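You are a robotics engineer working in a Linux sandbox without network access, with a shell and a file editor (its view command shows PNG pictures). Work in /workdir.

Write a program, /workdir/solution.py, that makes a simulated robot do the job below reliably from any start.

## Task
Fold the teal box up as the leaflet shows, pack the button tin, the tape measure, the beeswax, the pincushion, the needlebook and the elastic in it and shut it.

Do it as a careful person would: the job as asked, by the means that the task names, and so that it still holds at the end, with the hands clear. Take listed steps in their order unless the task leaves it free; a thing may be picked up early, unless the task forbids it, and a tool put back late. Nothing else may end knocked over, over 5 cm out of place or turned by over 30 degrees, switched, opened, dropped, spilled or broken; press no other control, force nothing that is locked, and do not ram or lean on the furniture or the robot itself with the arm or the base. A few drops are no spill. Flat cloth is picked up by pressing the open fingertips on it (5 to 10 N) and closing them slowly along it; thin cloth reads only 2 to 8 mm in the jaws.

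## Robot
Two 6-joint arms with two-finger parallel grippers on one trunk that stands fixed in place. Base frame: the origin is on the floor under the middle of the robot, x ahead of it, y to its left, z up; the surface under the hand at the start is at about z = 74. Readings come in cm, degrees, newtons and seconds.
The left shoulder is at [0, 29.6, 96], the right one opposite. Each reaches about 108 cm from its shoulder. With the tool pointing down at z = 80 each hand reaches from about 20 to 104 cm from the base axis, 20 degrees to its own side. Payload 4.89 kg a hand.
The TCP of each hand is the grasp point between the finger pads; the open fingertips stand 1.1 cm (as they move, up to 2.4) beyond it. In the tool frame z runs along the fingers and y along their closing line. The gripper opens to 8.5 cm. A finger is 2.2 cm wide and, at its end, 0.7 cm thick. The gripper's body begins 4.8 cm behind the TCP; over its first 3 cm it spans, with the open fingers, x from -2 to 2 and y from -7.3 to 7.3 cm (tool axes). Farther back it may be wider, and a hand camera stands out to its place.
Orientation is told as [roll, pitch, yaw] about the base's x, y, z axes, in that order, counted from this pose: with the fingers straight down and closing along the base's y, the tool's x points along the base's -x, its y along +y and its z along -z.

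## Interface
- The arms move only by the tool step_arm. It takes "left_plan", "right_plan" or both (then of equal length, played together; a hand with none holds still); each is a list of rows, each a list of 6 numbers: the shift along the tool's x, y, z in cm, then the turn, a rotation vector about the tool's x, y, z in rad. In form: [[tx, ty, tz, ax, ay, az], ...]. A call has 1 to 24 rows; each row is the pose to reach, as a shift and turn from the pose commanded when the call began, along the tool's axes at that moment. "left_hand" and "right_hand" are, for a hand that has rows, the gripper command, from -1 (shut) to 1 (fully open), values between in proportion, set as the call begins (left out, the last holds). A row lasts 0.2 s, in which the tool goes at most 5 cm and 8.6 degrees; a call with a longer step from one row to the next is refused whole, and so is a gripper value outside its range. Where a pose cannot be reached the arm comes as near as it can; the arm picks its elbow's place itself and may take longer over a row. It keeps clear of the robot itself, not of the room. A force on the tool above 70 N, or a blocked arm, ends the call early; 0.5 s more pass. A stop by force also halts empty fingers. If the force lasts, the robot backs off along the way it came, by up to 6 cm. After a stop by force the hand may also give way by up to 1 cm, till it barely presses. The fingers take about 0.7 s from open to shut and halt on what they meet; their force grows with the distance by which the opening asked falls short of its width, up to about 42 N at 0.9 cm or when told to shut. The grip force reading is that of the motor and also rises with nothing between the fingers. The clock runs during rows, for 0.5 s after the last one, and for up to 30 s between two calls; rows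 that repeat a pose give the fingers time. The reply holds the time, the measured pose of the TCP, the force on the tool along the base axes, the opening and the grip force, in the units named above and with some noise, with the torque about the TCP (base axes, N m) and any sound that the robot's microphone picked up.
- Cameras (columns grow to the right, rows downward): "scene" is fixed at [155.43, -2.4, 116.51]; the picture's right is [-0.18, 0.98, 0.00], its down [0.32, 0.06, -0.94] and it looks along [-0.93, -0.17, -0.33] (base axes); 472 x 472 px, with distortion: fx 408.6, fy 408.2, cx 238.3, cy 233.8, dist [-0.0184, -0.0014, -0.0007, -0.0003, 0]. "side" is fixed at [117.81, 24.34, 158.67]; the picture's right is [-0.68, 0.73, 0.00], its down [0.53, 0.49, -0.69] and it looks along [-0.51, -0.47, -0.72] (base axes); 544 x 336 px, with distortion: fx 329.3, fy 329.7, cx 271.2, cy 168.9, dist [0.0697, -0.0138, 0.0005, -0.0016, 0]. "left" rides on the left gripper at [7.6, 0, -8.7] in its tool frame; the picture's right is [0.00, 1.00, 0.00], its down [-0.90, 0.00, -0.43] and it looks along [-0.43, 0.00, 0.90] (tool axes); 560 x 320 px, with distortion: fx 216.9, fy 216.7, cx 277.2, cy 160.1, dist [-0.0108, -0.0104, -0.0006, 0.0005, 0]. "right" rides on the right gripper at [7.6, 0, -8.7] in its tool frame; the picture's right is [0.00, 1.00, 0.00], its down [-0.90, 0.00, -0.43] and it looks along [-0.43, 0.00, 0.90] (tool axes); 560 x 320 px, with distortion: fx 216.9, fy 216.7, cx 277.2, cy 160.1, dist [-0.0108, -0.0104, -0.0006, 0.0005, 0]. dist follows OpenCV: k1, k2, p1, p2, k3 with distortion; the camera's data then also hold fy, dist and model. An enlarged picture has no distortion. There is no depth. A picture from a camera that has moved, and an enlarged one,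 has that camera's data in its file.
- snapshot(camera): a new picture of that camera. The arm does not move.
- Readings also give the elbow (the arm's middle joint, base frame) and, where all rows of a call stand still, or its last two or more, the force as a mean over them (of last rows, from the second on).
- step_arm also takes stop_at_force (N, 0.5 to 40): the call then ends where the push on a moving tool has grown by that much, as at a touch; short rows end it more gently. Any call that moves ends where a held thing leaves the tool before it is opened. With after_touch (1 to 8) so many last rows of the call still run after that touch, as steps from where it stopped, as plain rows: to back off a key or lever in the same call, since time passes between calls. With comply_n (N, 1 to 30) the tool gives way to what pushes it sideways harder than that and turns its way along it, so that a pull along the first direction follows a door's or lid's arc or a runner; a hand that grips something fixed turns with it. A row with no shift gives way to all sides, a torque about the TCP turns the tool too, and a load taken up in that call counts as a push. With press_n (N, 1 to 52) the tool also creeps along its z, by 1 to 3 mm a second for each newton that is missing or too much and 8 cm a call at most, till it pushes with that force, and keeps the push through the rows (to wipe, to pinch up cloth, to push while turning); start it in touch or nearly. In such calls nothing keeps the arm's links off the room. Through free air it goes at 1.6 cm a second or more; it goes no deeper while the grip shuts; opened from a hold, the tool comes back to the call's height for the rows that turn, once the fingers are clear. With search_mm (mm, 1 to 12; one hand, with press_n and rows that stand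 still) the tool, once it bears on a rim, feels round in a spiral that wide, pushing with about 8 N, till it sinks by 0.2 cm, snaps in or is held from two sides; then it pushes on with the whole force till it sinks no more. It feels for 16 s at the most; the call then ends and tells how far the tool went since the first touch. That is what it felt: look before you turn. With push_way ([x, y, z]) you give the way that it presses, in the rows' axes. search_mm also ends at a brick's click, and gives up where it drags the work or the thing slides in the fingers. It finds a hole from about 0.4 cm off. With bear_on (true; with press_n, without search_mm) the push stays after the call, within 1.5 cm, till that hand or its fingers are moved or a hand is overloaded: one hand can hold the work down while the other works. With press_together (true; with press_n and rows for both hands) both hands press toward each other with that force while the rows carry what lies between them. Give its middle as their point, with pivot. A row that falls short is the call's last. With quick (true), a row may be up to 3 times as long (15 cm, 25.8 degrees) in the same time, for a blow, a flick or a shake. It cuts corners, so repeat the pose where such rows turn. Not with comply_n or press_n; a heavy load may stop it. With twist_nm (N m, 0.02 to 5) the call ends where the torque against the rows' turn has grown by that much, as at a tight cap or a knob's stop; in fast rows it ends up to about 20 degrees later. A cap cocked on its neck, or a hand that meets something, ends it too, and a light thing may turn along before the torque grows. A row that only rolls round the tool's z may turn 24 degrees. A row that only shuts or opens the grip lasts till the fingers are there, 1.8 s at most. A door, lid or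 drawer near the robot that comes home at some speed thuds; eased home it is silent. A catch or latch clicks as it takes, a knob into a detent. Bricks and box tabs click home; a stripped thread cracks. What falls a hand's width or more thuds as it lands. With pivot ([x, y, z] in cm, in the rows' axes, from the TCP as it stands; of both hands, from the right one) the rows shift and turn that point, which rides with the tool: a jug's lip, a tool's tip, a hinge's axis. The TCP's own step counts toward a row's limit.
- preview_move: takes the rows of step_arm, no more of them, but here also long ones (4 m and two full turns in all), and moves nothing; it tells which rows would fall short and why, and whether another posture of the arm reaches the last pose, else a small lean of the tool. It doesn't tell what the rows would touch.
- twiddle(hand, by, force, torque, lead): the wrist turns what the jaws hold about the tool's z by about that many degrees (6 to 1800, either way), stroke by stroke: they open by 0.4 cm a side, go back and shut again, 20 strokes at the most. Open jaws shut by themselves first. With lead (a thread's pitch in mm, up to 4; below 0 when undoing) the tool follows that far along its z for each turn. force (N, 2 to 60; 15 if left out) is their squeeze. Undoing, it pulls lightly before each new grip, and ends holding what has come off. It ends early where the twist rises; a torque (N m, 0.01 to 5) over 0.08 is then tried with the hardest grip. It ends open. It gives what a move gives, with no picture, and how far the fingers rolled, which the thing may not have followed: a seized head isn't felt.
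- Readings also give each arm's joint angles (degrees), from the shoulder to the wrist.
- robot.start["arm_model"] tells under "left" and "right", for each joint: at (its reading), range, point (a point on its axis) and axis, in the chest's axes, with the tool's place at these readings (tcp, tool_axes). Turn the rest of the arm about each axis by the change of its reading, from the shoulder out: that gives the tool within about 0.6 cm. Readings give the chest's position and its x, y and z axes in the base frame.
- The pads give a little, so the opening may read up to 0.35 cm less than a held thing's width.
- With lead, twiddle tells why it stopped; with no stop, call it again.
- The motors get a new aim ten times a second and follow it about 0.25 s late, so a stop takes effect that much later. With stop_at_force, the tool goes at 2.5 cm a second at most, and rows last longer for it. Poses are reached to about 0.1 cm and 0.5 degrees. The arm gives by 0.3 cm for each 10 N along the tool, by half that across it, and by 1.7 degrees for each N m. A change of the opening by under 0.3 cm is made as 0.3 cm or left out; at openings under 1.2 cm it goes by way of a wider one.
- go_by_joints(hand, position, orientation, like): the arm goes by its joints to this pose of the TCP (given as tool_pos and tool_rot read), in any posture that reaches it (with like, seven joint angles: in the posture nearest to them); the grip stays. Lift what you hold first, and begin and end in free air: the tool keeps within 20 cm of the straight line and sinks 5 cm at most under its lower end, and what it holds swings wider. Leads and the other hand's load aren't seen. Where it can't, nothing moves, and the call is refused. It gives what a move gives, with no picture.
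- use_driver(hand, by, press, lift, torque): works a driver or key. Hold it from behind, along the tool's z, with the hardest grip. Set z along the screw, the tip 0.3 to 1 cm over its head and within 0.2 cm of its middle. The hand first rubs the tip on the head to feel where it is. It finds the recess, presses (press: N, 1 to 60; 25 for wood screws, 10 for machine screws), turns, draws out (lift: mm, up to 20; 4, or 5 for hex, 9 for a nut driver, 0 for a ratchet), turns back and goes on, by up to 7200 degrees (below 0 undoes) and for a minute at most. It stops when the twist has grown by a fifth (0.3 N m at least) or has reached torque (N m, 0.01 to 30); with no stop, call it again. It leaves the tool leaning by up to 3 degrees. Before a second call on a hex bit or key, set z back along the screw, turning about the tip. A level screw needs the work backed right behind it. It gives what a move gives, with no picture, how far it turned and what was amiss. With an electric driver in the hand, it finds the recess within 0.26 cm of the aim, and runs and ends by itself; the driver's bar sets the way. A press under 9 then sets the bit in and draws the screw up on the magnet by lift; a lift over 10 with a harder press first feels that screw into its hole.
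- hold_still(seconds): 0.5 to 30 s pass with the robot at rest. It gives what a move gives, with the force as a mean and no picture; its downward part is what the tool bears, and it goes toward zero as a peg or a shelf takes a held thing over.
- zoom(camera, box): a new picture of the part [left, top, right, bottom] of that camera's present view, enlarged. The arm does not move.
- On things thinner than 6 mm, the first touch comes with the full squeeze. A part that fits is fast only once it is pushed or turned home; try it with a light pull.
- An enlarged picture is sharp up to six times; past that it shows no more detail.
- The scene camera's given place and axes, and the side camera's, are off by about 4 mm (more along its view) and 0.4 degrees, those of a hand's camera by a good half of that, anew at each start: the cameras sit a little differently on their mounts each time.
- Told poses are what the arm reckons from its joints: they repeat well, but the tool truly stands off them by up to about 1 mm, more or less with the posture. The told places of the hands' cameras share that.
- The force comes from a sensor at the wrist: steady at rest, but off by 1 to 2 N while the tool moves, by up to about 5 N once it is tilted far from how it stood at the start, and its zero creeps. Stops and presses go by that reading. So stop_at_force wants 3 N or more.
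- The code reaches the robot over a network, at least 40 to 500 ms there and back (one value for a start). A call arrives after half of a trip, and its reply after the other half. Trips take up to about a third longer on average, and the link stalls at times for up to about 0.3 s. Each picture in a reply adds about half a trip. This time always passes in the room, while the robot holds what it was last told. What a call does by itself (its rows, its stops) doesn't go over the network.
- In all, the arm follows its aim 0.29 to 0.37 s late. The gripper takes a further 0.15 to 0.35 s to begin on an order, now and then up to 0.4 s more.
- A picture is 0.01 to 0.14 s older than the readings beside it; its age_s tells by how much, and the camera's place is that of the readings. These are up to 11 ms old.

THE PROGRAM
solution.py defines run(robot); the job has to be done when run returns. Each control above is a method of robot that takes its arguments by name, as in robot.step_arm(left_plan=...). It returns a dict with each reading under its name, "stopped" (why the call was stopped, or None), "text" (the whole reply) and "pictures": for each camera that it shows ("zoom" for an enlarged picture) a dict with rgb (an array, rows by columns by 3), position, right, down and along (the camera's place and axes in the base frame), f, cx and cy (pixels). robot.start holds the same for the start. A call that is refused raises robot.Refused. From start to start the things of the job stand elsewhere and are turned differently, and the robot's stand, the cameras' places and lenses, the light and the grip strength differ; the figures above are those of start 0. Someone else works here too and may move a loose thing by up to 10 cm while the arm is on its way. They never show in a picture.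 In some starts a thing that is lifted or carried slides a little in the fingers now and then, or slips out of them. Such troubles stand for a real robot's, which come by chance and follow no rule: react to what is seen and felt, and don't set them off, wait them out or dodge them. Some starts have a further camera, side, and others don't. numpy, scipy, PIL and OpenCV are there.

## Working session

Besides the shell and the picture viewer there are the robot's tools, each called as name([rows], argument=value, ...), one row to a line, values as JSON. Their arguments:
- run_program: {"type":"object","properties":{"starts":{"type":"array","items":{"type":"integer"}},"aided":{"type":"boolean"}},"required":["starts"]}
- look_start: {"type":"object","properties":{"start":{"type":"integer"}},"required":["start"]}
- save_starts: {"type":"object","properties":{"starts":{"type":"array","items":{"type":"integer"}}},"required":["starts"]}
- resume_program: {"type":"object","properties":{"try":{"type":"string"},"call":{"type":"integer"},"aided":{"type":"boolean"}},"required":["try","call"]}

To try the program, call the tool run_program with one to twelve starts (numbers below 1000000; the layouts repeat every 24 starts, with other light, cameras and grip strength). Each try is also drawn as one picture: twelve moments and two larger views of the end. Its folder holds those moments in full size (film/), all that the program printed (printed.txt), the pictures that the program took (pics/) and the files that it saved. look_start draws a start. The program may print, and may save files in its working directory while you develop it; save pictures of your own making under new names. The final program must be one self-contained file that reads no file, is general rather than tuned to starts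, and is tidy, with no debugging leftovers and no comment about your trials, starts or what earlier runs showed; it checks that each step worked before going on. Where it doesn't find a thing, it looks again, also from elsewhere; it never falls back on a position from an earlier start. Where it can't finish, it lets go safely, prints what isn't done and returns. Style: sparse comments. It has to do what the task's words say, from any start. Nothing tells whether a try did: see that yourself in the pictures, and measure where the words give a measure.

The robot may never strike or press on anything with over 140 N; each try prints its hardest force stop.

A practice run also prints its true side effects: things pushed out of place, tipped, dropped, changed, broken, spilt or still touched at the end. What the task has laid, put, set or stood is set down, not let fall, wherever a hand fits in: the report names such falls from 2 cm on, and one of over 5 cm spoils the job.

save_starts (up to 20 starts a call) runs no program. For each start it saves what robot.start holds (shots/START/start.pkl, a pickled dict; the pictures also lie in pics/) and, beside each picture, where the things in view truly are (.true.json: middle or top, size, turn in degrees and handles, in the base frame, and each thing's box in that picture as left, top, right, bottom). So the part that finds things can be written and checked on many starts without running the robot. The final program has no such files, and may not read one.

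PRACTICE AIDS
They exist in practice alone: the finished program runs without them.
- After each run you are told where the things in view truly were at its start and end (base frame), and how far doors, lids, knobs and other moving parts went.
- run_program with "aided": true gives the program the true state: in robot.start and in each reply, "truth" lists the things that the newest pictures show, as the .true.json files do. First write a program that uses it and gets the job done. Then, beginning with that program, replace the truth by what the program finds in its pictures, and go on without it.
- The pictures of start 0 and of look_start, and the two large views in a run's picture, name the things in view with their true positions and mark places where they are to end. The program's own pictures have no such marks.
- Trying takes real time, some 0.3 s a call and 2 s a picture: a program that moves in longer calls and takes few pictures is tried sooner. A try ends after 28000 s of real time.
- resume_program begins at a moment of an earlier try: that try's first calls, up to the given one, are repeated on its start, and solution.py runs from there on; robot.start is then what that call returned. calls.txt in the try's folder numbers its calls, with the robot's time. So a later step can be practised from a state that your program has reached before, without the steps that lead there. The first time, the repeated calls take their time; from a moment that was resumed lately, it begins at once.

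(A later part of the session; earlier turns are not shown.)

run_program(starts=[2465,2424,2425,2426,2427,2428,2429,2430,2431,2432,2433,2434])

```text
start 2465: the program ran to its end; ended at 811 s after 363 calls; force stops 0; side effects: none; picture: runs/070_start2465/film.png
truly, at the start (base frame, cm): teal box middle [60.7, 26.5, 74.3], turned 103.0 degrees; button tin middle [101.1, 43.1, 75.9], turned -135.0 degrees; teal box inside top [60.5, 26.5, 74.4], turned 103.0 degrees; tape measure middle [88.4, 43.1, 75.8], turned -135.0 degrees; beeswax middle [88.4, 55.9, 75.8], turned -135.0 degrees; pincushion middle [94.8, 36.8, 75.9], turned -135.0 degrees; needlebook middle [94.8, 49.5, 75.8], turned -131.0 degrees; elastic middle [82.0, 49.5, 75.8], turned -138.0 degrees; teal box left lid wing middle [41.4, 10.4, 74.3], turned to 0.0 degrees (shut 90.0, open 0.0); teal box left back ear middle [52.6, 12.0, 74.3], turned to 0.0 degrees (shut 90.0, open 0.0); teal box right side middle [57.9, 38.5, 74.3], turned to 0.0 degrees (shut 90.0, open 0.0); helicopter leaflet middle [75.6, -7.7, 87.3], turned 45.0 degrees; teal box right front ear middle [68.8, 41.1, 74.3], turned to -0.0 degrees (shut 90.0, open 0.0); teal box left side middle [63.5, 14.5, 74.3], turned to -0.0 degrees (shut 90.0, open 0.0); teal box right back ear middle [46.9, 35.9, 74.3], turned to 0.0 degrees (shut 90.0, open 0.0); teal box lid middle [39.2, 21.5, 74.3], turned to -0.0 degrees (shut 90.0, open 0.0)
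truly, at the end (base frame, cm): teal box middle [52.6, 29.1, 74.3], turned 135.0 degrees; button tin middle [50.9, 35.4, 75.4], turned -60.0 degrees; teal box inside top [52.5, 29.0, 74.4], turned 135.0 degrees; tape measure middle [52.5, 29.1, 75.3], turned -101.0 degrees; beeswax middle [57.8, 25.6, 75.3], turned -166.0 degrees; pincushion middle [57.3, 31.0, 75.4], turned -92.0 degrees; needlebook middle [46.5, 29.5, 75.3], turned 95.0 degrees; elastic middle [52.5, 23.2, 75.3], turned -138.0 degrees; teal box right back ear middle [42.0, 28.0, 76.9], turned to 89.5 degrees (shut 90.0, open 0.0); teal box lid middle [52.1, 28.6, 79.4], turned to 93.4 degrees (shut 90.0, open 0.0); teal box right lid wing middle [46.0, 35.2, 77.3], turned to 96.7 degrees (shut 90.0, open 0.0); teal box back wall middle [46.5, 22.9, 76.9], turned to 87.7 degrees (shut 90.0, open 0.0); teal box right side middle [45.8, 36.0, 76.9], turned to 89.5 degrees (shut 90.0, open 0.0); teal box left back ear middle [51.6, 18.5, 76.9], turned to 89.7 degrees (shut 90.0, open 0.0); teal box left lid wing middle [58.8, 22.5, 77.3], turned to 94.8 degrees (shut 90.0, open 0.0); teal box wall top middle [58.5, 35.1, 79.6], turned to 83.6 degrees (shut 90.0, open 0.0)
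truly, parts that move: teal box left lid wing turns from 90 (shut) to 0 (open) degrees: 0 at the start, 0 to 165.6 on the way, 94.8 at the end; teal box left back ear turns from 90 (shut) to 0 (open) degrees: 0 at the start, -40.4 to 168.8 on the way, 89.7 at the end; teal box right side turns from 90 (shut) to 0 (open) degrees: 0 at the start, 0 to 150.3 on the way, 89.5 at the end; teal box right front ear turns from 90 (shut) to 0 (open) degrees: -0 at the start, -41.8 to 166.6 on the way, 89.6 at the end; teal box left side turns from 90 (shut) to 0 (open) degrees: -0 at the start, -0 to 150 on the way, 88.9 at the end; teal box right back ear turns from 90 (shut) to 0 (open) degrees: 0 at the start, -41.7 to 166.5 on the way, 89.5 at the end; teal box lid turns from 90 (shut) to 0 (open) degrees: -0 at the start, -1 to 93.4 on the way, 93.4 at the end; teal box right lid wing turns from 90 (shut) to 0 (open) degrees: 0 at the start, 0 to 169 on the way, 96.7 at the end
The box is folded, packed and shut.

start 2424: the program ran to its end; ended at 939 s after 360 calls; force stops 0; side effects: none; picture: runs/070_start2424/film.png
truly, at the start (base frame, cm): teal box middle [63.5, -22.9, 74.4], turned 101.0 degrees; button tin middle [102.0, -31.0, 75.9], turned 180.0 degrees; teal box inside top [63.3, -22.9, 74.5], turned 101.0 degrees; tape measure middle [93.0, -22.0, 75.8], turned 180.0 degrees; beeswax middle [102.0, -13.0, 75.8], turned 180.0 degrees; pincushion middle [93.0, -31.0, 75.9], turned 180.0 degrees; needlebook middle [102.0, -22.1, 75.8], turned -176.0 degrees; elastic middle [93.0, -13.0, 75.8], turned 177.0 degrees; helicopter leaflet middle [48.0, -48.9, 87.3], turned 0.0 degrees; teal box left back ear middle [54.7,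 -37.1, 74.4], turned to 0.0 degrees (shut 90.0, open 0.0); teal box left side middle [65.8, -35.0, 74.4], turned to 0.0 degrees (shut 90.0, open 0.0); teal box left lid wing middle [43.5, -38.2, 74.4], turned to 0.0 degrees (shut 90.0, open 0.0); teal box back wall middle [52.3, -25.1, 74.4], turned to 0.0 degrees (shut 90.0, open 0.0); teal box lid middle [41.7, -27.1, 74.4], turned to 0.0 degrees (shut 90.0, open 0.0); teal box left front ear middle [76.8, -32.9, 74.4], turned to -0.0 degrees (shut 90.0, open 0.0); lower rotor middle [62.5, -62.3, 74.7], turned 0.0 degrees
truly, at the end (base frame, cm): teal box middle [60.8, -9.5, 74.3], turned 91.0 degrees; button tin middle [64.0, -14.8, 75.4], turned -177.0 degrees; teal box inside top [60.6, -9.5, 74.4], turned 91.0 degrees; tape measure middle [60.8, -9.9, 75.3], turned 175.0 degrees; beeswax middle [61.8, -3.8, 75.3], turned -130.0 degrees; pincushion middle [65.3, -7.6, 75.4], turned -126.0 degrees; needlebook middle [57.0, -14.5, 75.3], turned 42.0 degrees; elastic middle [56.3, -5.8, 75.3], turned -178.0 degrees; teal box left back ear middle [52.5, -16.4, 76.9], turned to 89.5 degrees (shut 90.0, open 0.0); teal box lid middle [60.1, -9.5, 79.4], turned to 93.3 degrees (shut 90.0, open 0.0); teal box left lid wing middle [60.5, -18.5, 77.4], turned to 96.1 degrees (shut 90.0, open 0.0); teal box back wall middle [52.0, -9.7, 76.9], turned to 87.7 degrees (shut 90.0, open 0.0); teal box left side middle [60.9, -19.2, 76.9], turned to 89.7 degrees (shut 90.0, open 0.0); teal box right back ear middle [52.3, -3.0, 76.9], turned to 89.5 degrees (shut 90.0, open 0.0); teal box wall top middle [69.1, -9.4, 79.6], turned to 85.0 degrees (shut 90.0, open 0.0); teal box left front ear middle [69.2, -16.1, 76.9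], turned to 89.6 degrees (shut 90.0, open 0.0)
truly, parts that move: teal box left back ear turns from 90 (shut) to 0 (open) degrees: 0 at the start, -62.8 to 166.8 on the way, 89.5 at the end; teal box left side turns from 90 (shut) to 0 (open) degrees: 0 at the start, 0 to 156.2 on the way, 89.7 at the end; teal box left lid wing turns from 90 (shut) to 0 (open) degrees: 0 at the start, 0 to 167 on the way, 96.1 at the end; teal box back wall turns from 90 (shut) to 0 (open) degrees: 0 at the start, -0.1 to 90.5 on the way, 87.7 at the end; teal box lid turns from 90 (shut) to 0 (open) degrees: 0 at the start, -1.1 to 93.3 on the way, 93.3 at the end; teal box left front ear turns from 90 (shut) to 0 (open) degrees: -0 at the start, -62.8 to 167.7 on the way, 89.6 at the end; teal box right side turns from 90 (shut) to 0 (open) degrees: 0.1 at the start, -0.5 to 154.1 on the way, 90.5 at the end; teal box right back ear turns from 90 (shut) to 0 (open) degrees: 0 at the start, -55.7 to 167.1 on the way, 89.5 at the end
The box is folded, packed and shut.

start 2425: the program ran to its end; ended at 904 s after 367 calls; force stops 0; side effects: none; picture: runs/070_start2425/film.png
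truly, at the start (base frame, cm): teal box middle [59.8, -15.9, 74.3], turned 123.0 degrees; button tin middle [107.0, -31.0, 75.9], turned -180.0 degrees; teal box inside top [59.6, -16.0, 74.5], turned 123.0 degrees; tape measure middle [98.0, -22.0, 75.8], turned -180.0 degrees; beeswax middle [107.0, -13.0, 75.8], turned -180.0 degrees; pincushion middle [98.0, -31.0, 75.9], turned -180.0 degrees; needlebook middle [107.0, -22.0, 75.8], turned -176.0 degrees; elastic middle [98.0, -13.0, 75.8], turned 177.0 degrees; teal box right front ear middle [62.5, 0.6, 74.3], turned to 0.0 degrees (shut 90.0, open 0.0); teal box right side middle [53.1, -5.6, 74.3], turned to 0.0 degrees (shut 90.0, open 0.0); helicopter leaflet middle [53.0, -48.9, 87.3], turned 0.0 degrees; teal box left lid wing middle [47.1, -37.6, 74.4], turned to 0.1 degrees (shut 90.0, open 0.0); teal box left back ear middle [57.1, -32.3, 74.4], turned to 0.0 degrees (shut 90.0, open 0.0); teal box lid middle [41.3, -28.0, 74.4], turned to 0.0 degrees (shut 90.0, open 0.0); teal box back wall middle [50.3, -22.1, 74.4], turned to 0.1 degrees (shut 90.0, open 0.0); teal box right back ear middle [43.6, -11.7, 74.3], turned to 0.0 degrees (shut 90.0, open 0.0)
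truly, at the end (base frame, cm): teal box middle [62.8, -9.5, 74.3], turned 90.0 degrees; button tin middle [65.7, -14.7, 75.4], turned 166.0 degrees; teal box inside top [62.6, -9.5, 74.4], turned 90.0 degrees; tape measure middle [62.6, -9.9, 75.3], turned 177.0 degrees; beeswax middle [63.7, -3.7, 75.3], turned -131.0 degrees; pincushion middle [67.2, -7.7, 75.4], turned -136.0 degrees; needlebook middle [58.5, -14.7, 75.3], turned 41.0 degrees; elastic middle [58.4, -5.7, 75.3], turned -178.0 degrees; teal box left back ear middle [54.4, -16.2, 76.9], turned to 89.5 degrees (shut 90.0, open 0.0); teal box lid middle [62.1, -9.5, 79.4], turned to 93.3 degrees (shut 90.0, open 0.0); teal box left lid wing middle [62.4, -18.4, 77.4], turned to 96.1 degrees (shut 90.0, open 0.0); teal box back wall middle [54.0, -9.5, 76.9], turned to 87.7 degrees (shut 90.0, open 0.0); teal box left side middle [62.8, -19.1, 76.9], turned to 89.6 degrees (shut 90.0, open 0.0); teal box right back ear middle [54.4, -2.8, 76.9], turned to 89.5 degrees (shut 90.0, open 0.0); teal box wall top middle [71.1, -9.4, 79.6], turned to 83.0 degrees (shut 90.0, open 0.0); teal box left front ear middle [71.1, -16.2, 76.9], turned to 89.6 degrees (shut 90.0, open 0.0)
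truly, parts that move: teal box right front ear turns from 90 (shut) to 0 (open) degrees: 0 at the start, -56.4 to 167.1 on the way, 89.6 at the end; teal box right side turns from 90 (shut) to 0 (open) degrees: 0 at the start, -0.6 to 154.2 on the way, 90.5 at the end; teal box left lid wing turns from 90 (shut) to 0 (open) degrees: 0.1 at the start, 0.1 to 167.4 on the way, 96.1 at the end; teal box left back ear turns from 90 (shut) to 0 (open) degrees: 0 at the start, -57.6 to 167.8 on the way, 89.5 at the end; teal box lid turns from 90 (shut) to 0 (open) degrees: 0 at the start, -1.2 to 93.3 on the way, 93.3 at the end; teal box back wall turns from 90 (shut) to 0 (open) degrees: 0.1 at the start, -0.1 to 90.5 on the way, 87.7 at the end; teal box right back ear turns from 90 (shut) to 0 (open) degrees: 0 at the start, -56.3 to 167.7 on the way, 89.5 at the end; teal box front wall turns from 90 (shut) to 0 (open) degrees: -0.1 at the start, -0.1 to 90.4 on the way, 89.5 at the end
roll the front wall over the ears: a place is out of reach
The box is folded, packed and shut.

start 2426: the program ran to its end; ended at 869 s after 346 calls; force stops 0; side effects: none; picture: runs/070_start2426/film.png
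truly, at the start (base frame, cm): teal box middle [59.3, -15.7, 74.3], turned 97.0 degrees; button tin middle [102.0, -31.0, 75.9], turned -180.0 degrees; teal box inside top [59.1, -15.7, 74.4], turned 97.0 degrees; tape measure middle [93.0, -22.0, 75.8], turned -180.0 degrees; beeswax middle [102.0, -13.0, 75.8], turned -180.0 degrees; pincushion middle [93.0, -31.0, 75.9], turned -180.0 degrees; needlebook middle [102.0, -22.0, 75.8], turned -176.0 degrees; elastic middle [93.0, -13.0, 75.8], turned 177.0 degrees; helicopter leaflet middle [48.0, -48.9, 87.3], turned 0.0 degrees; teal box right side middle [57.9, -3.4, 74.3], turned to 0.0 degrees (shut 90.0, open 0.0); teal box right back ear middle [46.7, -4.7, 74.3], turned to 0.0 degrees (shut 90.0, open 0.0); teal box left back ear middle [49.6, -29.2, 74.3], turned to 0.0 degrees (shut 90.0, open 0.0); teal box right front ear middle [69.1, -2.1, 74.3], turned to -0.0 degrees (shut 90.0, open 0.0); teal box left lid wing middle [38.3, -29.4, 74.3], turned to 0.0 degrees (shut 90.0, open 0.0); teal box left side middle [60.7, -27.9, 74.3], turned to 0.0 degrees (shut 90.0, open 0.0); teal box right lid wing middle [35.7, -7.1, 74.3], turned to 0.0 degrees (shut 90.0, open 0.0)
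truly, at the end (base frame, cm): teal box middle [60.1, -9.6, 74.3], turned 89.0 degrees; button tin middle [63.3, -14.6, 75.4], turned 178.0 degrees; teal box inside top [59.9, -9.6, 74.4], turned 89.0 degrees; tape measure middle [60.0, -10.0, 75.3], turned 172.0 degrees; beeswax middle [61.2, -3.7, 75.3], turned -132.0 degrees; pincushion middle [64.6, -7.8, 75.4], turned -128.0 degrees; needlebook middle [55.8, -14.7, 75.3], turned 42.0 degrees; elastic middle [55.8, -5.8, 75.3], turned -178.0 degrees; teal box left back ear middle [51.7, -16.3, 76.9], turned to 89.5 degrees (shut 90.0, open 0.0); teal box lid middle [59.4, -9.6, 79.4], turned to 93.3 degrees (shut 90.0, open 0.0); teal box left lid wing middle [59.6, -18.6, 77.4], turned to 97.3 degrees (shut 90.0, open 0.0); teal box back wall middle [51.3, -9.5, 76.9], turned to 87.7 degrees (shut 90.0, open 0.0); teal box left side middle [60.0, -19.3, 76.9], turned to 89.8 degrees (shut 90.0, open 0.0); teal box right back ear middle [51.8, -2.8, 76.9], turned to 89.5 degrees (shut 90.0, open 0.0); teal box wall top middle [68.4, -9.7, 79.6], turned to 84.8 degrees (shut 90.0, open 0.0); teal box left front ear middle [68.3, -16.4, 76.9], turned to 89.6 degrees (shut 90.0, open 0.0)
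truly, parts that move: teal box right side turns from 90 (shut) to 0 (open) degrees: 0 at the start, -0.6 to 154.3 on the way, 90.4 at the end; teal box right back ear turns from 90 (shut) to 0 (open) degrees: 0 at the start, -56.5 to 168.9 on the way, 89.5 at the end; teal box left back ear turns from 90 (shut) to 0 (open) degrees: 0 at the start, -67.6 to 167.5 on the way, 89.5 at the end; teal box right front ear turns from 90 (shut) to 0 (open) degrees: -0 at the start, -56.5 to 165.8 on the way, 89.6 at the end; teal box left lid wing turns from 90 (shut) to 0 (open) degrees: 0 at the start, 0 to 169.4 on the way, 97.3 at the end; teal box left side turns from 90 (shut) to 0 (open) degrees: 0 at the start, 0 to 157.7 on the way, 89.8 at the end; teal box right lid wing turns from 90 (shut) to 0 (open) degrees: 0 at the start, -1.3 to 166.6 on the way, 95.9 at the end; teal box back wall turns from 90 (shut) to 0 (open) degrees: -0 at the start, -0 to 90.5 on the way, 87.7 at the end
The box is folded, packed and shut.

start 2427: the program ran to its end; ended at 786 s after 356 calls; force stops 0; side effects: none; picture: runs/070_start2427/film.png
truly, at the start (base frame, cm): teal box middle [58.4, -15.6, 74.3], turned 116.0 degrees; button tin middle [102.0, -31.0, 75.9], turned -180.0 degrees; teal box inside top [58.2, -15.7, 74.4], turned 116.0 degrees; tape measure middle [93.0, -22.0, 75.8], turned -180.0 degrees; beeswax middle [102.0, -13.0, 75.8], turned -180.0 degrees; pincushion middle [93.0, -31.0, 75.9], turned -180.0 degrees; needlebook middle [102.0, -22.0, 75.8], turned -176.0 degrees; elastic middle [93.0, -13.0, 75.8], turned 177.0 degrees; helicopter leaflet middle [48.0, -48.9, 87.3], turned 0.0 degrees; teal box left lid wing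 middle [43.2, -35.7, 74.4], turned to 0.1 degrees (shut 90.0, open 0.0); teal box left back ear middle [53.7, -31.6, 74.3], turned to 0.0 degrees (shut 90.0, open 0.0); teal box right front ear middle [63.0, 0.4, 74.3], turned to -0.0 degrees (shut 90.0, open 0.0); teal box right side middle [52.9, -4.6, 74.3], turned to 0.0 degrees (shut 90.0, open 0.0); teal box lid middle [38.5, -25.4, 74.4], turned to 0.2 degrees (shut 90.0, open 0.0); teal box back wall middle [48.2, -20.6, 74.3], turned to 0.3 degrees (shut 90.0, open 0.0); teal box left side middle [63.8, -26.7, 74.3], turned to -0.0 degrees (shut 90.0, open 0.0)
truly, at the end (base frame, cm): teal box middle [60.4, -9.7, 74.3], turned 91.0 degrees; button tin middle [63.5, -14.7, 75.4], turned -178.0 degrees; teal box inside top [60.2, -9.7, 74.4], turned 91.0 degrees; tape measure middle [60.2, -10.2, 75.3], turned 174.0 degrees; beeswax middle [61.3, -4.2, 75.3], turned -131.0 degrees; pincushion middle [64.8, -7.9, 75.4], turned -127.0 degrees; needlebook middle [56.5, -14.7, 75.3], turned 43.0 degrees; elastic middle [55.9, -6.1, 75.3], turned -177.0 degrees; teal box left back ear middle [52.1, -16.5, 76.9], turned to 89.5 degrees (shut 90.0, open 0.0); teal box lid middle [59.6, -9.7, 79.4], turned to 93.7 degrees (shut 90.0, open 0.0); teal box left lid wing middle [60.0, -18.6, 77.3], turned to 96.3 degrees (shut 90.0, open 0.0); teal box back wall middle [51.6, -9.8, 76.9], turned to 87.7 degrees (shut 90.0, open 0.0); teal box left side middle [60.5, -19.3, 76.9], turned to 89.5 degrees (shut 90.0, open 0.0); teal box right back ear middle [51.9, -3.0, 76.9], turned to 89.5 degrees (shut 90.0, open 0.0); teal box wall top middle [68.7, -9.6, 79.6], turned to 84.8 degrees (shut 90.0, open 0.0); teal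 box left front ear middle [68.8, -16.3, 76.9], turned to 89.6 degrees (shut 90.0, open 0.0)
truly, parts that move: teal box left lid wing turns from 90 (shut) to 0 (open) degrees: 0.1 at the start, 0.1 to 168.7 on the way, 96.3 at the end; teal box left back ear turns from 90 (shut) to 0 (open) degrees: 0 at the start, -67.1 to 167.7 on the way, 89.5 at the end; teal box right front ear turns from 90 (shut) to 0 (open) degrees: -0 at the start, -52.7 to 168 on the way, 89.6 at the end; teal box right side turns from 90 (shut) to 0 (open) degrees: 0 at the start, -0.6 to 153.2 on the way, 90.1 at the end; teal box lid turns from 90 (shut) to 0 (open) degrees: 0.2 at the start, -1 to 93.7 on the way, 93.7 at the end; teal box back wall turns from 90 (shut) to 0 (open) degrees: 0.3 at the start, -0 to 90.5 on the way, 87.7 at the end; teal box left side turns from 90 (shut) to 0 (open) degrees: -0 at the start, -0 to 157.6 on the way, 89.5 at the end; teal box right back ear turns from 90 (shut) to 0 (open) degrees: 0 at the start, -52.6 to 167.4 on the way, 89.5 at the end
The box is folded, packed and shut.

start 2428: the program ran to its end; ended at 860 s after 353 calls; force stops 0; side effects: none; picture: runs/070_start2428/film.png
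truly, at the start (base frame, cm): teal box middle [59.8, -24.0, 74.3], turned 115.0 degrees; button tin middle [102.0, -36.0, 75.9], turned 180.0 degrees; teal box inside top [59.7, -24.0, 74.5], turned 115.0 degrees; tape measure middle [93.0, -27.0, 75.8], turned 180.0 degrees; beeswax middle [102.0, -18.0, 75.8], turned 180.0 degrees; pincushion middle [93.0, -36.0, 75.9], turned 180.0 degrees; needlebook middle [102.0, -27.1, 75.8], turned -176.0 degrees; elastic middle [93.0, -18.0, 75.8], turned 177.0 degrees; helicopter leaflet middle [48.0, -53.9, 87.3], turned 0.0 degrees; teal box right front ear middle [65.0, -8.1, 74.3], turned to 0.1 degrees (shut 90.0, open 0.0); teal box right side middle [54.7, -12.8, 74.3], turned to 0.1 degrees (shut 90.0, open 0.0); lower rotor middle [62.5, -67.3, 74.7], turned 0.0 degrees; teal box left back ear middle [54.7, -39.8, 74.4], turned to 0.0 degrees (shut 90.0, open 0.0); teal box left lid wing middle [44.0, -43.5, 74.4], turned to 0.0 degrees (shut 90.0, open 0.0); helicopter frame middle [56.5, -73.5, 75.8], turned 0.0 degrees; teal box right back ear middle [44.5, -17.4, 74.3], turned to 0.0 degrees (shut 90.0, open 0.0)
truly, at the end (base frame, cm): teal box middle [60.3, -14.6, 74.3], turned 90.0 degrees; button tin middle [63.7, -20.1, 75.4], turned 170.0 degrees; teal box inside top [60.1, -14.6, 74.4], turned 90.0 degrees; tape measure middle [60.2, -15.1, 75.3], turned 176.0 degrees; beeswax middle [61.4, -8.8, 75.3], turned -129.0 degrees; pincushion middle [64.9, -12.9, 75.4], turned -127.0 degrees; needlebook middle [56.0, -19.8, 75.3], turned 41.0 degrees; elastic middle [55.9, -10.9, 75.3], turned -177.0 degrees; teal box left back ear middle [51.9, -21.3, 76.9], turned to 89.5 degrees (shut 90.0,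 open 0.0); teal box lid middle [59.6, -14.6, 79.4], turned to 93.6 degrees (shut 90.0, open 0.0); teal box left lid wing middle [59.8, -23.6, 77.3], turned to 95.8 degrees (shut 90.0, open 0.0); teal box back wall middle [51.5, -14.6, 76.9], turned to 87.7 degrees (shut 90.0, open 0.0); teal box left side middle [60.3, -24.3, 76.9], turned to 89.5 degrees (shut 90.0, open 0.0); teal box right back ear middle [52.0, -7.9, 76.9], turned to 89.5 degrees (shut 90.0, open 0.0); teal box wall top middle [68.6, -14.6, 79.6], turned to 81.9 degrees (shut 90.0, open 0.0); teal box left front ear middle [68.6, -21.4, 76.9], turned to 89.6 degrees (shut 90.0, open 0.0)
truly, parts that move: teal box right front ear turns from 90 (shut) to 0 (open) degrees: 0.1 at the start, -52.8 to 166.2 on the way, 89.6 at the end; teal box right side turns from 90 (shut) to 0 (open) degrees: 0.1 at the start, -0.8 to 153.2 on the way, 90.2 at the end; teal box left back ear turns from 90 (shut) to 0 (open) degrees: 0 at the start, -63.6 to 167.4 on the way, 89.5 at the end; teal box left lid wing turns from 90 (shut) to 0 (open) degrees: 0 at the start, 0 to 167.3 on the way, 95.8 at the end; teal box right back ear turns from 90 (shut) to 0 (open) degrees: 0 at the start, -52.8 to 166.2 on the way, 89.5 at the end; teal box front wall turns from 90 (shut) to 0 (open) degrees: -0 at the start, -0 to 90.4 on the way, 89.5 at the end; teal box left side turns from 90 (shut) to 0 (open) degrees: -0 at the start, -0 to 156.5 on the way, 89.5 at the end; teal box wall top turns from 90 (shut) to 0 (open) degrees: -0 at the start, -0 to 98.2 on the way, 81.9 at the end
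The box is folded, packed and shut.

start 2429: the program ran to its end; ended at 819 s after 358 calls; force stops 0; side effects: none; picture: runs/070_start2429/film.png
truly, at the start (base frame, cm): teal box middle [63.2, -16.9, 74.3], turned 102.0 degrees; button tin middle [102.0, -36.0, 75.9], turned 180.0 degrees; teal box inside top [63.1, -16.9, 74.4], turned 102.0 degrees; tape measure middle [93.0, -27.0, 75.8], turned 180.0 degrees; beeswax middle [102.0, -18.0, 75.8], turned 180.0 degrees; pincushion middle [93.0, -36.0, 75.9], turned 180.0 degrees; needlebook middle [102.0, -27.1, 75.8], turned -176.0 degrees; elastic middle [93.0, -18.0, 75.8], turned 177.0 degrees; helicopter leaflet middle [48.0, -53.9, 87.3], turned 0.0 degrees; teal box left back ear middle [54.8, -31.3, 74.3], turned to 0.0 degrees (shut 90.0, open 0.0); teal box left side middle [65.8, -29.0, 74.3], turned to 0.0 degrees (shut 90.0, open 0.0); teal box right side middle [60.6, -4.9, 74.3], turned to 0.0 degrees (shut 90.0, open 0.0); teal box left lid wing middle [43.6, -32.6, 74.3], turned to 0.0 degrees (shut 90.0, open 0.0); teal box right back ear middle [49.6, -7.2, 74.3], turned to 0.0 degrees (shut 90.0, open 0.0); teal box back wall middle [52.1, -19.3, 74.3], turned to -0.0 degrees (shut 90.0, open 0.0); teal box right front ear middle [71.7, -2.5, 74.3], turned to -0.0 degrees (shut 90.0, open 0.0)
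truly, at the end (base frame, cm): teal box middle [60.3, -14.6, 74.3], turned 89.0 degrees; button tin middle [63.6, -20.4, 75.4], turned 169.0 degrees; teal box inside top [60.1, -14.6, 74.4], turned 89.0 degrees; tape measure middle [60.3, -15.0, 75.3], turned 175.0 degrees; beeswax middle [61.5, -8.6, 75.3], turned -129.0 degrees; pincushion middle [65.1, -13.0, 75.4], turned -131.0 degrees; needlebook middle [56.0, -19.4, 75.3], turned 39.0 degrees; elastic middle [56.1, -10.6, 75.3], turned 179.0 degrees; teal box left back ear middle [51.8, -21.2, 77.0], turned to 89.7 degrees (shut 90.0, open 0.0); teal box lid middle [59.6, -14.6, 79.5], turned to 93.0 degrees (shut 90.0, open 0.0); teal box left lid wing middle [59.7, -23.6, 77.4], turned to 96.1 degrees (shut 90.0, open 0.0); teal box back wall middle [51.5, -14.4, 76.9], turned to 87.7 degrees (shut 90.0, open 0.0); teal box left side middle [60.1, -24.3, 76.9], turned to 89.4 degrees (shut 90.0, open 0.0); teal box right back ear middle [52.1, -7.8, 76.9], turned to 89.5 degrees (shut 90.0, open 0.0); teal box wall top middle [68.6, -14.7, 79.6], turned to 83.5 degrees (shut 90.0, open 0.0); teal box left front ear middle [68.5, -21.5, 77.0], turned to 89.6 degrees (shut 90.0, open 0.0)
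truly, parts that move: teal box left back ear turns from 90 (shut) to 0 (open) degrees: 0 at the start, -57.1 to 167.8 on the way, 89.7 at the end; teal box left side turns from 90 (shut) to 0 (open) degrees: 0 at the start, 0 to 154.5 on the way, 89.4 at the end; teal box right side turns from 90 (shut) to 0 (open) degrees: 0 at the start, -1.4 to 154.1 on the way, 91 at the end; teal box left lid wing turns from 90 (shut) to 0 (open) degrees: 0 at the start, 0 to 168.7 on the way, 96.1 at the end; teal box right back ear turns from 90 (shut) to 0 (open) degrees: 0 at the start, -55.8 to 168.6 on the way, 89.5 at the end; teal box back wall turns from 90 (shut) to 0 (open) degrees: -0 at the start, -0 to 90.5 on the way, 87.7 at the end; teal box right front ear turns from 90 (shut) to 0 (open) degrees: -0 at the start, -55.9 to 165.8 on the way, 89.6 at the end; teal box left front ear turns from 90 (shut) to 0 (open) degrees: -0 at the start, -57.2 to 170.2 on the way, 89.6 at the end
The box is folded, packed and shut.

start 2430: the program ran to its end; ended at 860 s after 360 calls; force stops 0; side effects: none; picture: runs/070_start2430/film.png
truly, at the start (base frame, cm): teal box middle [62.8, -22.0, 74.3], turned 105.0 degrees; button tin middle [102.0, -36.0, 75.9], turned -180.0 degrees; teal box inside top [62.7, -22.0, 74.4], turned 105.0 degrees; tape measure middle [93.0, -27.0, 75.8], turned -180.0 degrees; beeswax middle [102.0, -18.0, 75.8], turned -180.0 degrees; pincushion middle [93.0, -36.0, 75.9], turned -180.0 degrees; needlebook middle [102.0, -27.0, 75.8], turned -176.0 degrees; elastic middle [93.0, -18.0, 75.8], turned 177.0 degrees; helicopter leaflet middle [48.0, -53.9, 87.3], turned 0.0 degrees; teal box right side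 middle [59.6, -10.1, 74.3], turned to 0.0 degrees (shut 90.0, open 0.0); teal box right front ear middle [70.5, -7.2, 74.3], turned to -0.0 degrees (shut 90.0, open 0.0); teal box right back ear middle [48.7, -13.1, 74.3], turned to 0.0 degrees (shut 90.0, open 0.0); teal box left back ear middle [55.2, -36.8, 74.3], turned to 0.0 degrees (shut 90.0, open 0.0); teal box left side middle [66.1, -33.9, 74.3], turned to 0.0 degrees (shut 90.0, open 0.0); teal box left lid wing middle [44.1, -38.7, 74.3], turned to 0.0 degrees (shut 90.0, open 0.0); lower rotor middle [62.5, -67.3, 74.7], turned 0.0 degrees
truly, at the end (base frame, cm): teal box middle [60.4, -14.5, 74.3], turned 90.0 degrees; button tin middle [63.8, -20.0, 75.4], turned 168.0 degrees; teal box inside top [60.2, -14.5, 74.4], turned 90.0 degrees; tape measure middle [60.3, -14.9, 75.3], turned 174.0 degrees; beeswax middle [61.4, -8.8, 75.3], turned -128.0 degrees; pincushion middle [65.1, -12.7, 75.4], turned -130.0 degrees; needlebook middle [56.4, -19.4, 75.3], turned 41.0 degrees; elastic middle [56.0, -10.7, 75.3], turned -177.0 degrees; teal box left back ear middle [52.1, -21.3, 77.0], turned to 89.5 degrees (shut 90.0, open 0.0); teal box lid middle [59.7, -14.5, 79.5], turned to 93.0 degrees (shut 90.0, open 0.0); teal box left lid wing middle [60.0, -23.5, 77.4], turned to 96.1 degrees (shut 90.0, open 0.0); teal box back wall middle [51.6, -14.5, 76.9], turned to 87.7 degrees (shut 90.0, open 0.0); teal box left side middle [60.4, -24.2, 76.9], turned to 89.4 degrees (shut 90.0, open 0.0); teal box right back ear middle [52.1, -7.8, 76.9], turned to 89.5 degrees (shut 90.0, open 0.0); teal box wall top middle [68.8, -14.5, 79.6], turned to 84.2 degrees (shut 90.0, open 0.0); teal box left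 front ear middle [68.7, -21.3, 77.0], turned to 89.6 degrees (shut 90.0, open 0.0)
truly, parts that move: teal box right side turns from 90 (shut) to 0 (open) degrees: 0 at the start, -1.1 to 152 on the way, 90.1 at the end; teal box right front ear turns from 90 (shut) to 0 (open) degrees: -0 at the start, -48.4 to 165.6 on the way, 89.6 at the end; teal box right back ear turns from 90 (shut) to 0 (open) degrees: 0 at the start, -48.3 to 166.5 on the way, 89.5 at the end; teal box left back ear turns from 90 (shut) to 0 (open) degrees: 0 at the start, -65.4 to 167.9 on the way, 89.5 at the end; teal box left side turns from 90 (shut) to 0 (open) degrees: 0 at the start, 0 to 157 on the way, 89.4 at the end; teal box left lid wing turns from 90 (shut) to 0 (open) degrees: 0 at the start, 0 to 167.4 on the way, 96.1 at the end; teal box right lid wing turns from 90 (shut) to 0 (open) degrees: 0 at the start, -1.5 to 167.5 on the way, 98.9 at the end; teal box back wall turns from 90 (shut) to 0 (open) degrees: -0 at the start, -0 to 90.5 on the way, 87.7 at the end
The box is folded, packed and shut.

start 2431: the program ran to its end; ended at 874 s after 354 calls; force stops 0; side effects: none; picture: runs/070_start2431/film.png
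truly, at the start (base frame, cm): teal box middle [62.5, -12.2, 74.3], turned 126.0 degrees; button tin middle [102.0, -31.0, 75.9], turned 180.0 degrees; teal box inside top [62.4, -12.3, 74.4], turned 126.0 degrees; tape measure middle [93.0, -22.0, 75.8], turned 180.0 degrees; beeswax middle [102.0, -13.0, 75.8], turned 180.0 degrees; pincushion middle [93.0, -31.0, 75.9], turned 180.0 degrees; needlebook middle [102.0, -22.1, 75.8], turned -176.0 degrees; elastic middle [93.0, -13.0, 75.8], turned 177.0 degrees; helicopter leaflet middle [48.0, -48.9, 87.3], turned 0.0 degrees; teal box left lid wing middle [50.9, -34.5, 74.4], turned to 0.0 degrees (shut 90.0, open 0.0); teal box left back ear middle [60.6, -28.8, 74.3], turned to 0.0 degrees (shut 90.0, open 0.0); teal box lid middle [44.6, -25.2, 74.4], turned to 0.2 degrees (shut 90.0, open 0.0); teal box lid flap middle [36.2, -31.3, 74.5], turned to -0.0 degrees (shut 90.0, open 0.0); teal box right front ear middle [64.4, 4.3, 74.3], turned to 0.0 degrees (shut 90.0, open 0.0); teal box right side middle [55.3, -2.3, 74.3], turned to 0.0 degrees (shut 90.0, open 0.0); teal box back wall middle [53.3, -18.9, 74.3], turned to 0.4 degrees (shut 90.0, open 0.0)
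truly, at the end (base frame, cm): teal box middle [60.8, -9.3, 74.3], turned 91.0 degrees; button tin middle [64.0, -14.6, 75.4], turned 180.0 degrees; teal box inside top [60.6, -9.3, 74.4], turned 91.0 degrees; tape measure middle [60.7, -9.6, 75.3], turned 173.0 degrees; beeswax middle [61.9, -3.5, 75.3], turned -134.0 degrees; pincushion middle [65.5, -7.4, 75.4], turned -123.0 degrees; needlebook middle [57.0, -14.3, 75.3], turned 43.0 degrees; elastic middle [56.4, -5.5, 75.3], turned -177.0 degrees; teal box left back ear middle [52.5, -16.1, 76.9], turned to 89.5 degrees (shut 90.0, open 0.0); teal box lid middle [60.1, -9.3, 79.4], turned to 93.5 degrees (shut 90.0, open 0.0); teal box left lid wing middle [60.5, -18.3, 77.3], turned to 96.5 degrees (shut 90.0, open 0.0); teal box back wall middle [52.0, -9.4, 76.9], turned to 87.7 degrees (shut 90.0, open 0.0); teal box left side middle [60.9, -19.0, 76.9], turned to 89.6 degrees (shut 90.0, open 0.0); teal box right back ear middle [52.4, -2.7, 76.9], turned to 89.5 degrees (shut 90.0, open 0.0); teal box wall top middle [69.1, -9.2, 79.6], turned to 86.0 degrees (shut 90.0, open 0.0); teal box left front ear middle [69.2, -15.9, 76.9], turned to 89.6 degrees (shut 90.0, open 0.0)
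truly, parts that move: teal box left lid wing turns from 90 (shut) to 0 (open) degrees: 0 at the start, 0 to 168.4 on the way, 96.5 at the end; teal box left back ear turns from 90 (shut) to 0 (open) degrees: 0 at the start, -60.5 to 166.4 on the way, 89.5 at the end; teal box lid turns from 90 (shut) to 0 (open) degrees: 0.2 at the start, -1.1 to 93.5 on the way, 93.5 at the end; teal box lid flap turns from 90 (shut) to 0 (open) degrees: -0 at the start, -0 to 102.1 on the way, 86.3 at the end; teal box right front ear turns from 90 (shut) to 0 (open) degrees: 0 at the start, -57.3 to 166.6 on the way, 89.6 at the end; teal box right side turns from 90 (shut) to 0 (open) degrees: 0 at the start, -1.1 to 154.5 on the way, 90.2 at the end; teal box back wall turns from 90 (shut) to 0 (open) degrees: 0.4 at the start, -0 to 90.5 on the way, 87.7 at the end; teal box right back ear turns from 90 (shut) to 0 (open) degrees: 0 at the start, -57.3 to 166.7 on the way, 89.5 at the end
The box is folded, packed and shut.

start 2432: the program ran to its end; ended at 828 s after 371 calls; force stops 0; side effects: none; picture: runs/070_start2432/film.png
truly, at the start (base frame, cm): teal box middle [68.4, -23.3, 74.3], turned 80.0 degrees; button tin middle [107.0, -36.0, 75.9], turned -180.0 degrees; teal box inside top [68.2, -23.3, 74.4], turned 80.0 degrees; tape measure middle [98.0, -27.0, 75.8], turned -180.0 degrees; beeswax middle [107.0, -18.0, 75.8], turned -180.0 degrees; pincushion middle [98.0, -36.0, 75.9], turned -180.0 degrees; needlebook middle [107.0, -27.0, 75.8], turned -176.0 degrees; elastic middle [98.0, -18.0, 75.8], turned 177.0 degrees; helicopter leaflet middle [53.0, -53.9, 87.3], turned 0.0 degrees; teal box right lid wing middle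 [48.3, -8.2, 74.3], turned to 0.0 degrees (shut 90.0, open 0.0); teal box left back ear middle [55.1, -33.4, 74.3], turned to 0.0 degrees (shut 90.0, open 0.0); teal box left side middle [66.2, -35.4, 74.3], turned to 0.0 degrees (shut 90.0, open 0.0); teal box right back ear middle [59.5, -9.2, 74.3], turned to 0.0 degrees (shut 90.0, open 0.0); lower rotor middle [67.5, -67.3, 74.7], turned 0.0 degrees; teal box left lid wing middle [44.3, -30.4, 74.3], turned to 0.0 degrees (shut 90.0, open 0.0)
truly, at the end (base frame, cm): teal box middle [62.9, -14.2, 74.3], turned 89.0 degrees; button tin middle [66.1, -19.8, 75.4], turned 132.0 degrees; teal box inside top [62.8, -14.2, 74.4], turned 89.0 degrees; tape measure middle [62.7, -14.6, 75.3], turned 176.0 degrees; beeswax middle [64.0, -8.5, 75.3], turned -129.0 degrees; pincushion middle [67.5, -12.6, 75.4], turned -128.0 degrees; needlebook middle [58.7, -19.1, 75.3], turned 40.0 degrees; elastic middle [58.6, -10.4, 75.3], turned -177.0 degrees; teal box left back ear middle [54.5, -20.8, 77.0], turned to 89.5 degrees (shut 90.0, open 0.0); teal box lid middle [62.2, -14.2, 79.4], turned to 93.2 degrees (shut 90.0, open 0.0); teal box left lid wing middle [62.4, -23.1, 77.4], turned to 96.8 degrees (shut 90.0, open 0.0); teal box back wall middle [54.2, -14.1, 76.9], turned to 87.7 degrees (shut 90.0, open 0.0); teal box left side middle [62.8, -23.9, 76.9], turned to 89.4 degrees (shut 90.0, open 0.0); teal box right back ear middle [54.7, -7.4, 76.8], turned to 89.5 degrees (shut 90.0, open 0.0); teal box wall top middle [71.3, -14.3, 79.6], turned to 85.8 degrees (shut 90.0, open 0.0); teal box left front ear middle [71.2, -21.1, 77.0], turned to 89.6 degrees (shut 90.0, open 0.0)
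truly, parts that move: teal box right lid wing turns from 90 (shut) to 0 (open) degrees: 0 at the start, -0.9 to 167.6 on the way, 96.1 at the end; teal box left back ear turns from 90 (shut) to 0 (open) degrees: 0 at the start, -60.8 to 166.1 on the way, 89.5 at the end; teal box left side turns from 90 (shut) to 0 (open) degrees: 0 at the start, 0 to 155.6 on the way, 89.4 at the end; teal box right back ear turns from 90 (shut) to 0 (open) degrees: 0 at the start, -56.8 to 167.5 on the way, 89.5 at the end; teal box left lid wing turns from 90 (shut) to 0 (open) degrees: 0 at the start, 0 to 169.9 on the way, 96.8 at the end; teal box right side turns from 90 (shut) to 0 (open) degrees: 0 at the start, -1.6 to 154.4 on the way, 91.4 at the end; teal box back wall turns from 90 (shut) to 0 (open) degrees: -0 at the start, -0 to 90.5 on the way, 87.7 at the end; teal box lid turns from 90 (shut) to 0 (open) degrees: 0 at the start, -1.2 to 93.2 on the way, 93.2 at the end
pack the button tin: stopped in row 6 (right hand): the held thing left the tool; the commanded pose is now the measured one
The box is folded, packed and shut.

start 2433: the program ran to its end; ended at 808 s after 344 calls; force stops 0; side effects: none; picture: runs/070_start2433/film.png
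truly, at the start (base frame, cm): teal box middle [61.5, -12.3, 74.3], turned 75.0 degrees; button tin middle [102.0, -31.0, 75.9], turned 180.0 degrees; teal box inside top [61.4, -12.3, 74.4], turned 75.0 degrees; tape measure middle [93.0, -22.0, 75.8], turned 180.0 degrees; beeswax middle [102.0, -13.0, 75.8], turned 180.0 degrees; pincushion middle [93.0, -31.0, 75.9], turned 180.0 degrees; needlebook middle [102.0, -22.1, 75.8], turned -176.0 degrees; elastic middle [93.0, -13.0, 75.8], turned 177.0 degrees; helicopter leaflet middle [48.0, -48.9, 87.3], turned 0.0 degrees; teal box right back ear middle [53.9, 2.5, 74.3], turned to 0.0 degrees (shut 90.0, open 0.0); lower rotor middle [62.5, -62.3, 74.7], turned 0.0 degrees; teal box right side middle [64.8, -0.4, 74.3], turned to -0.0 degrees (shut 90.0, open 0.0); teal box right lid wing middle [42.8, 4.5, 74.3], turned to 0.0 degrees (shut 90.0, open 0.0); helicopter frame middle [56.5, -68.5, 75.8], turned 0.0 degrees; teal box back wall middle [50.6, -9.3, 74.3], turned to -0.0 degrees (shut 90.0, open 0.0); teal box lid middle [40.2, -6.5, 74.3], turned to -0.0 degrees (shut 90.0, open 0.0)
truly, at the end (base frame, cm): teal box middle [60.1, -9.4, 74.3], turned 89.0 degrees; button tin middle [63.5, -14.8, 75.4], turned -178.0 degrees; teal box inside top [60.0, -9.4, 74.4], turned 89.0 degrees; tape measure middle [60.1, -9.8, 75.3], turned 173.0 degrees; beeswax middle [61.4, -3.5, 75.3], turned -137.0 degrees; pincushion middle [64.8, -7.7, 75.4], turned -120.0 degrees; needlebook middle [55.9, -14.4, 75.3], turned 40.0 degrees; elastic middle [55.9, -5.6, 75.3], turned -178.0 degrees; teal box left back ear middle [51.7, -16.0, 77.0], turned to 89.5 degrees (shut 90.0, open 0.0); teal box lid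 middle [59.4, -9.4, 79.4], turned to 93.2 degrees (shut 90.0, open 0.0); teal box left lid wing middle [59.6, -18.3, 77.4], turned to 96.7 degrees (shut 90.0, open 0.0); teal box back wall middle [51.4, -9.3, 76.9], turned to 87.7 degrees (shut 90.0, open 0.0); teal box left side middle [60.0, -19.1, 76.9], turned to 89.4 degrees (shut 90.0, open 0.0); teal box right back ear middle [51.8, -2.6, 76.9], turned to 89.5 degrees (shut 90.0, open 0.0); teal box wall top middle [68.5, -9.5, 79.6], turned to 84.2 degrees (shut 90.0, open 0.0); teal box left front ear middle [68.4, -16.2, 77.0], turned to 89.6 degrees (shut 90.0, open 0.0)
truly, parts that move: teal box right back ear turns from 90 (shut) to 0 (open) degrees: 0 at the start, -44.7 to 167 on the way, 89.5 at the end; teal box right side turns from 90 (shut) to 0 (open) degrees: -0 at the start, -1 to 151.1 on the way, 89.7 at the end; teal box right lid wing turns from 90 (shut) to 0 (open) degrees: 0 at the start, -1.4 to 168 on the way, 96.4 at the end; teal box back wall turns from 90 (shut) to 0 (open) degrees: -0 at the start, -0 to 90.5 on the way, 87.7 at the end; teal box lid turns from 90 (shut) to 0 (open) degrees: -0 at the start, -1.2 to 93.2 on the way, 93.2 at the end; teal box left side turns from 90 (shut) to 0 (open) degrees: 0 at the start, 0 to 156.6 on the way, 89.4 at the end; teal box left front ear turns from 90 (shut) to 0 (open) degrees: -0 at the start, -63.9 to 168.7 on the way, 89.6 at the end; teal box front wall turns from 90 (shut) to 0 (open) degrees: -0 at the start, -0 to 90.4 on the way, 89.5 at the end
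The box is folded, packed and shut.

start 2434: the program ran to its end; ended at 825 s after 363 calls; force stops 0; side effects: none; picture: runs/070_start2434/film.png
truly, at the start (base frame, cm): teal box middle [63.1, -15.2, 74.3], turned 66.0 degrees; button tin middle [102.0, -31.0, 75.9], turned 180.0 degrees; teal box inside top [63.0, -15.1, 74.4], turned 66.0 degrees; tape measure middle [93.0, -22.0, 75.8], turned 180.0 degrees; beeswax middle [102.0, -13.0, 75.8], turned 180.0 degrees; pincushion middle [93.0, -31.0, 75.9], turned 180.0 degrees; needlebook middle [102.0, -22.1, 75.8], turned -176.0 degrees; elastic middle [93.0, -13.0, 75.8], turned 177.0 degrees; helicopter leaflet middle [48.0, -48.9, 87.3], turned 0.0 degrees; teal box right back ear middle [57.8, 0.6, 74.3], turned to 0.0 degrees (shut 90.0, open 0.0); teal box right lid wing middle [47.1, 4.1, 74.3], turned to 0.0 degrees (shut 90.0, open 0.0); teal box right side middle [68.1, -3.9, 74.3], turned to 0.0 degrees (shut 90.0, open 0.0); teal box left side middle [58.2, -26.5, 74.3], turned to 0.0 degrees (shut 90.0, open 0.0); teal box left front ear middle [68.5, -31.0, 74.3], turned to -0.0 degrees (shut 90.0, open 0.0); teal box back wall middle [52.8, -10.7, 74.3], turned to -0.0 degrees (shut 90.0, open 0.0); teal box lid middle [42.9, -6.3, 74.3], turned to -0.0 degrees (shut 90.0, open 0.0)
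truly, at the end (base frame, cm): teal box middle [60.5, -9.3, 74.3], turned 90.0 degrees; button tin middle [63.6, -14.5, 75.4], turned 178.0 degrees; teal box inside top [60.3, -9.3, 74.4], turned 90.0 degrees; tape measure middle [60.4, -9.7, 75.3], turned 177.0 degrees; beeswax middle [61.6, -3.4, 75.3], turned -131.0 degrees; pincushion middle [65.0, -7.5, 75.4], turned -124.0 degrees; needlebook middle [56.2, -14.4, 75.3], turned 42.0 degrees; elastic middle [56.2, -5.6, 75.3], turned -176.0 degrees; teal box left back ear middle [52.2, -16.1, 76.9], turned to 89.5 degrees (shut 90.0, open 0.0); teal box lid middle [59.8, -9.3, 79.4], turned to 93.5 degrees (shut 90.0, open 0.0); teal box left lid wing middle [60.1, -18.2, 77.3], turned to 98.5 degrees (shut 90.0, open 0.0); teal box back wall middle [51.7, -9.3, 76.9], turned to 87.7 degrees (shut 90.0, open 0.0); teal box left side middle [60.5, -19.0, 76.9], turned to 89.6 degrees (shut 90.0, open 0.0); teal box right back ear middle [52.2, -2.6, 76.9], turned to 89.5 degrees (shut 90.0, open 0.0); teal box wall top middle [68.9, -9.3, 79.6], turned to 84.9 degrees (shut 90.0, open 0.0); teal box left front ear middle [68.8, -16.1, 76.9], turned to 89.6 degrees (shut 90.0, open 0.0)
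truly, parts that move: teal box right back ear turns from 90 (shut) to 0 (open) degrees: 0 at the start, -46.8 to 167.5 on the way, 89.5 at the end; teal box right lid wing turns from 90 (shut) to 0 (open) degrees: 0 at the start, -1.5 to 166.8 on the way, 95.8 at the end; teal box right side turns from 90 (shut) to 0 (open) degrees: 0 at the start, -1.1 to 151.6 on the way, 90.3 at the end; teal box left side turns from 90 (shut) to 0 (open) degrees: 0 at the start, 0 to 155.8 on the way, 89.6 at the end; teal box left front ear turns from 90 (shut) to 0 (open) degrees: -0 at the start, -61.4 to 167.2 on the way, 89.6 at the end; teal box back wall turns from 90 (shut) to 0 (open) degrees: -0 at the start, -0 to 90.5 on the way, 87.7 at the end; teal box lid turns from 90 (shut) to 0 (open) degrees: -0 at the start, -1.1 to 93.5 on the way, 93.5 at the end; teal box lid flap turns from 90 (shut) to 0 (open) degrees: 0 at the start, 0 to 104.8 on the way, 86.3 at the end
The box is folded, packed and shut.
```

```bash
cd /workdir; cmp solution.py dev/solution_070.py && echo same; ls runs/070_start2425 runs/070_start2425/film; for d in runs/070_*; do echo "== $d: $(cat $d/printed.txt | tr '\n' '|')"; done; grep -n -i -E 'left the tool|thud|stopped' runs/070_start2432/calls.txt | head -20; head -5 runs/070_start2425/calls.txt
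```

```text
same
runs/070_start2425:
calls.txt
film
film.png
pics
printed.txt
solution.py

runs/070_start2425/film:
00_0s.png
01_36s.png
02_73s.png
03_97s.png
04_145s.png
05_212s.png
06_294s.png
07_415s.png
08_575s.png
09_682s.png
10_801s.png
11_904s.png
== runs/070_start2424: The box is folded, packed and shut.|
== runs/070_start2425: roll the front wall over the ears: a place is out of reach|The box is folded, packed and shut.|
== runs/070_start2426: The box is folded, packed and shut.|
== runs/070_start2427: The box is folded, packed and shut.|
== runs/070_start2428: The box is folded, packed and shut.|
== runs/070_start2429: The box is folded, packed and shut.|
== runs/070_start2430: The box is folded, packed and shut.|
== runs/070_start2431: The box is folded, packed and shut.|
== runs/070_start2432: pack the button tin: stopped in row 6 (right hand): the held thing left the tool; the commanded pose is now the measured one|The box is folded, packed and shut.|
== runs/070_start2433: The box is folded, packed and shut.|
== runs/070_start2434: The box is folded, packed and shut.|
== runs/070_start2465: The box is folded, packed and shut.|
1 1.7 s step_arm
2 2.0 s snapshot
3 2.3 s snapshot
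4 2.7 s snapshot
5 5.1 s step_arm
```

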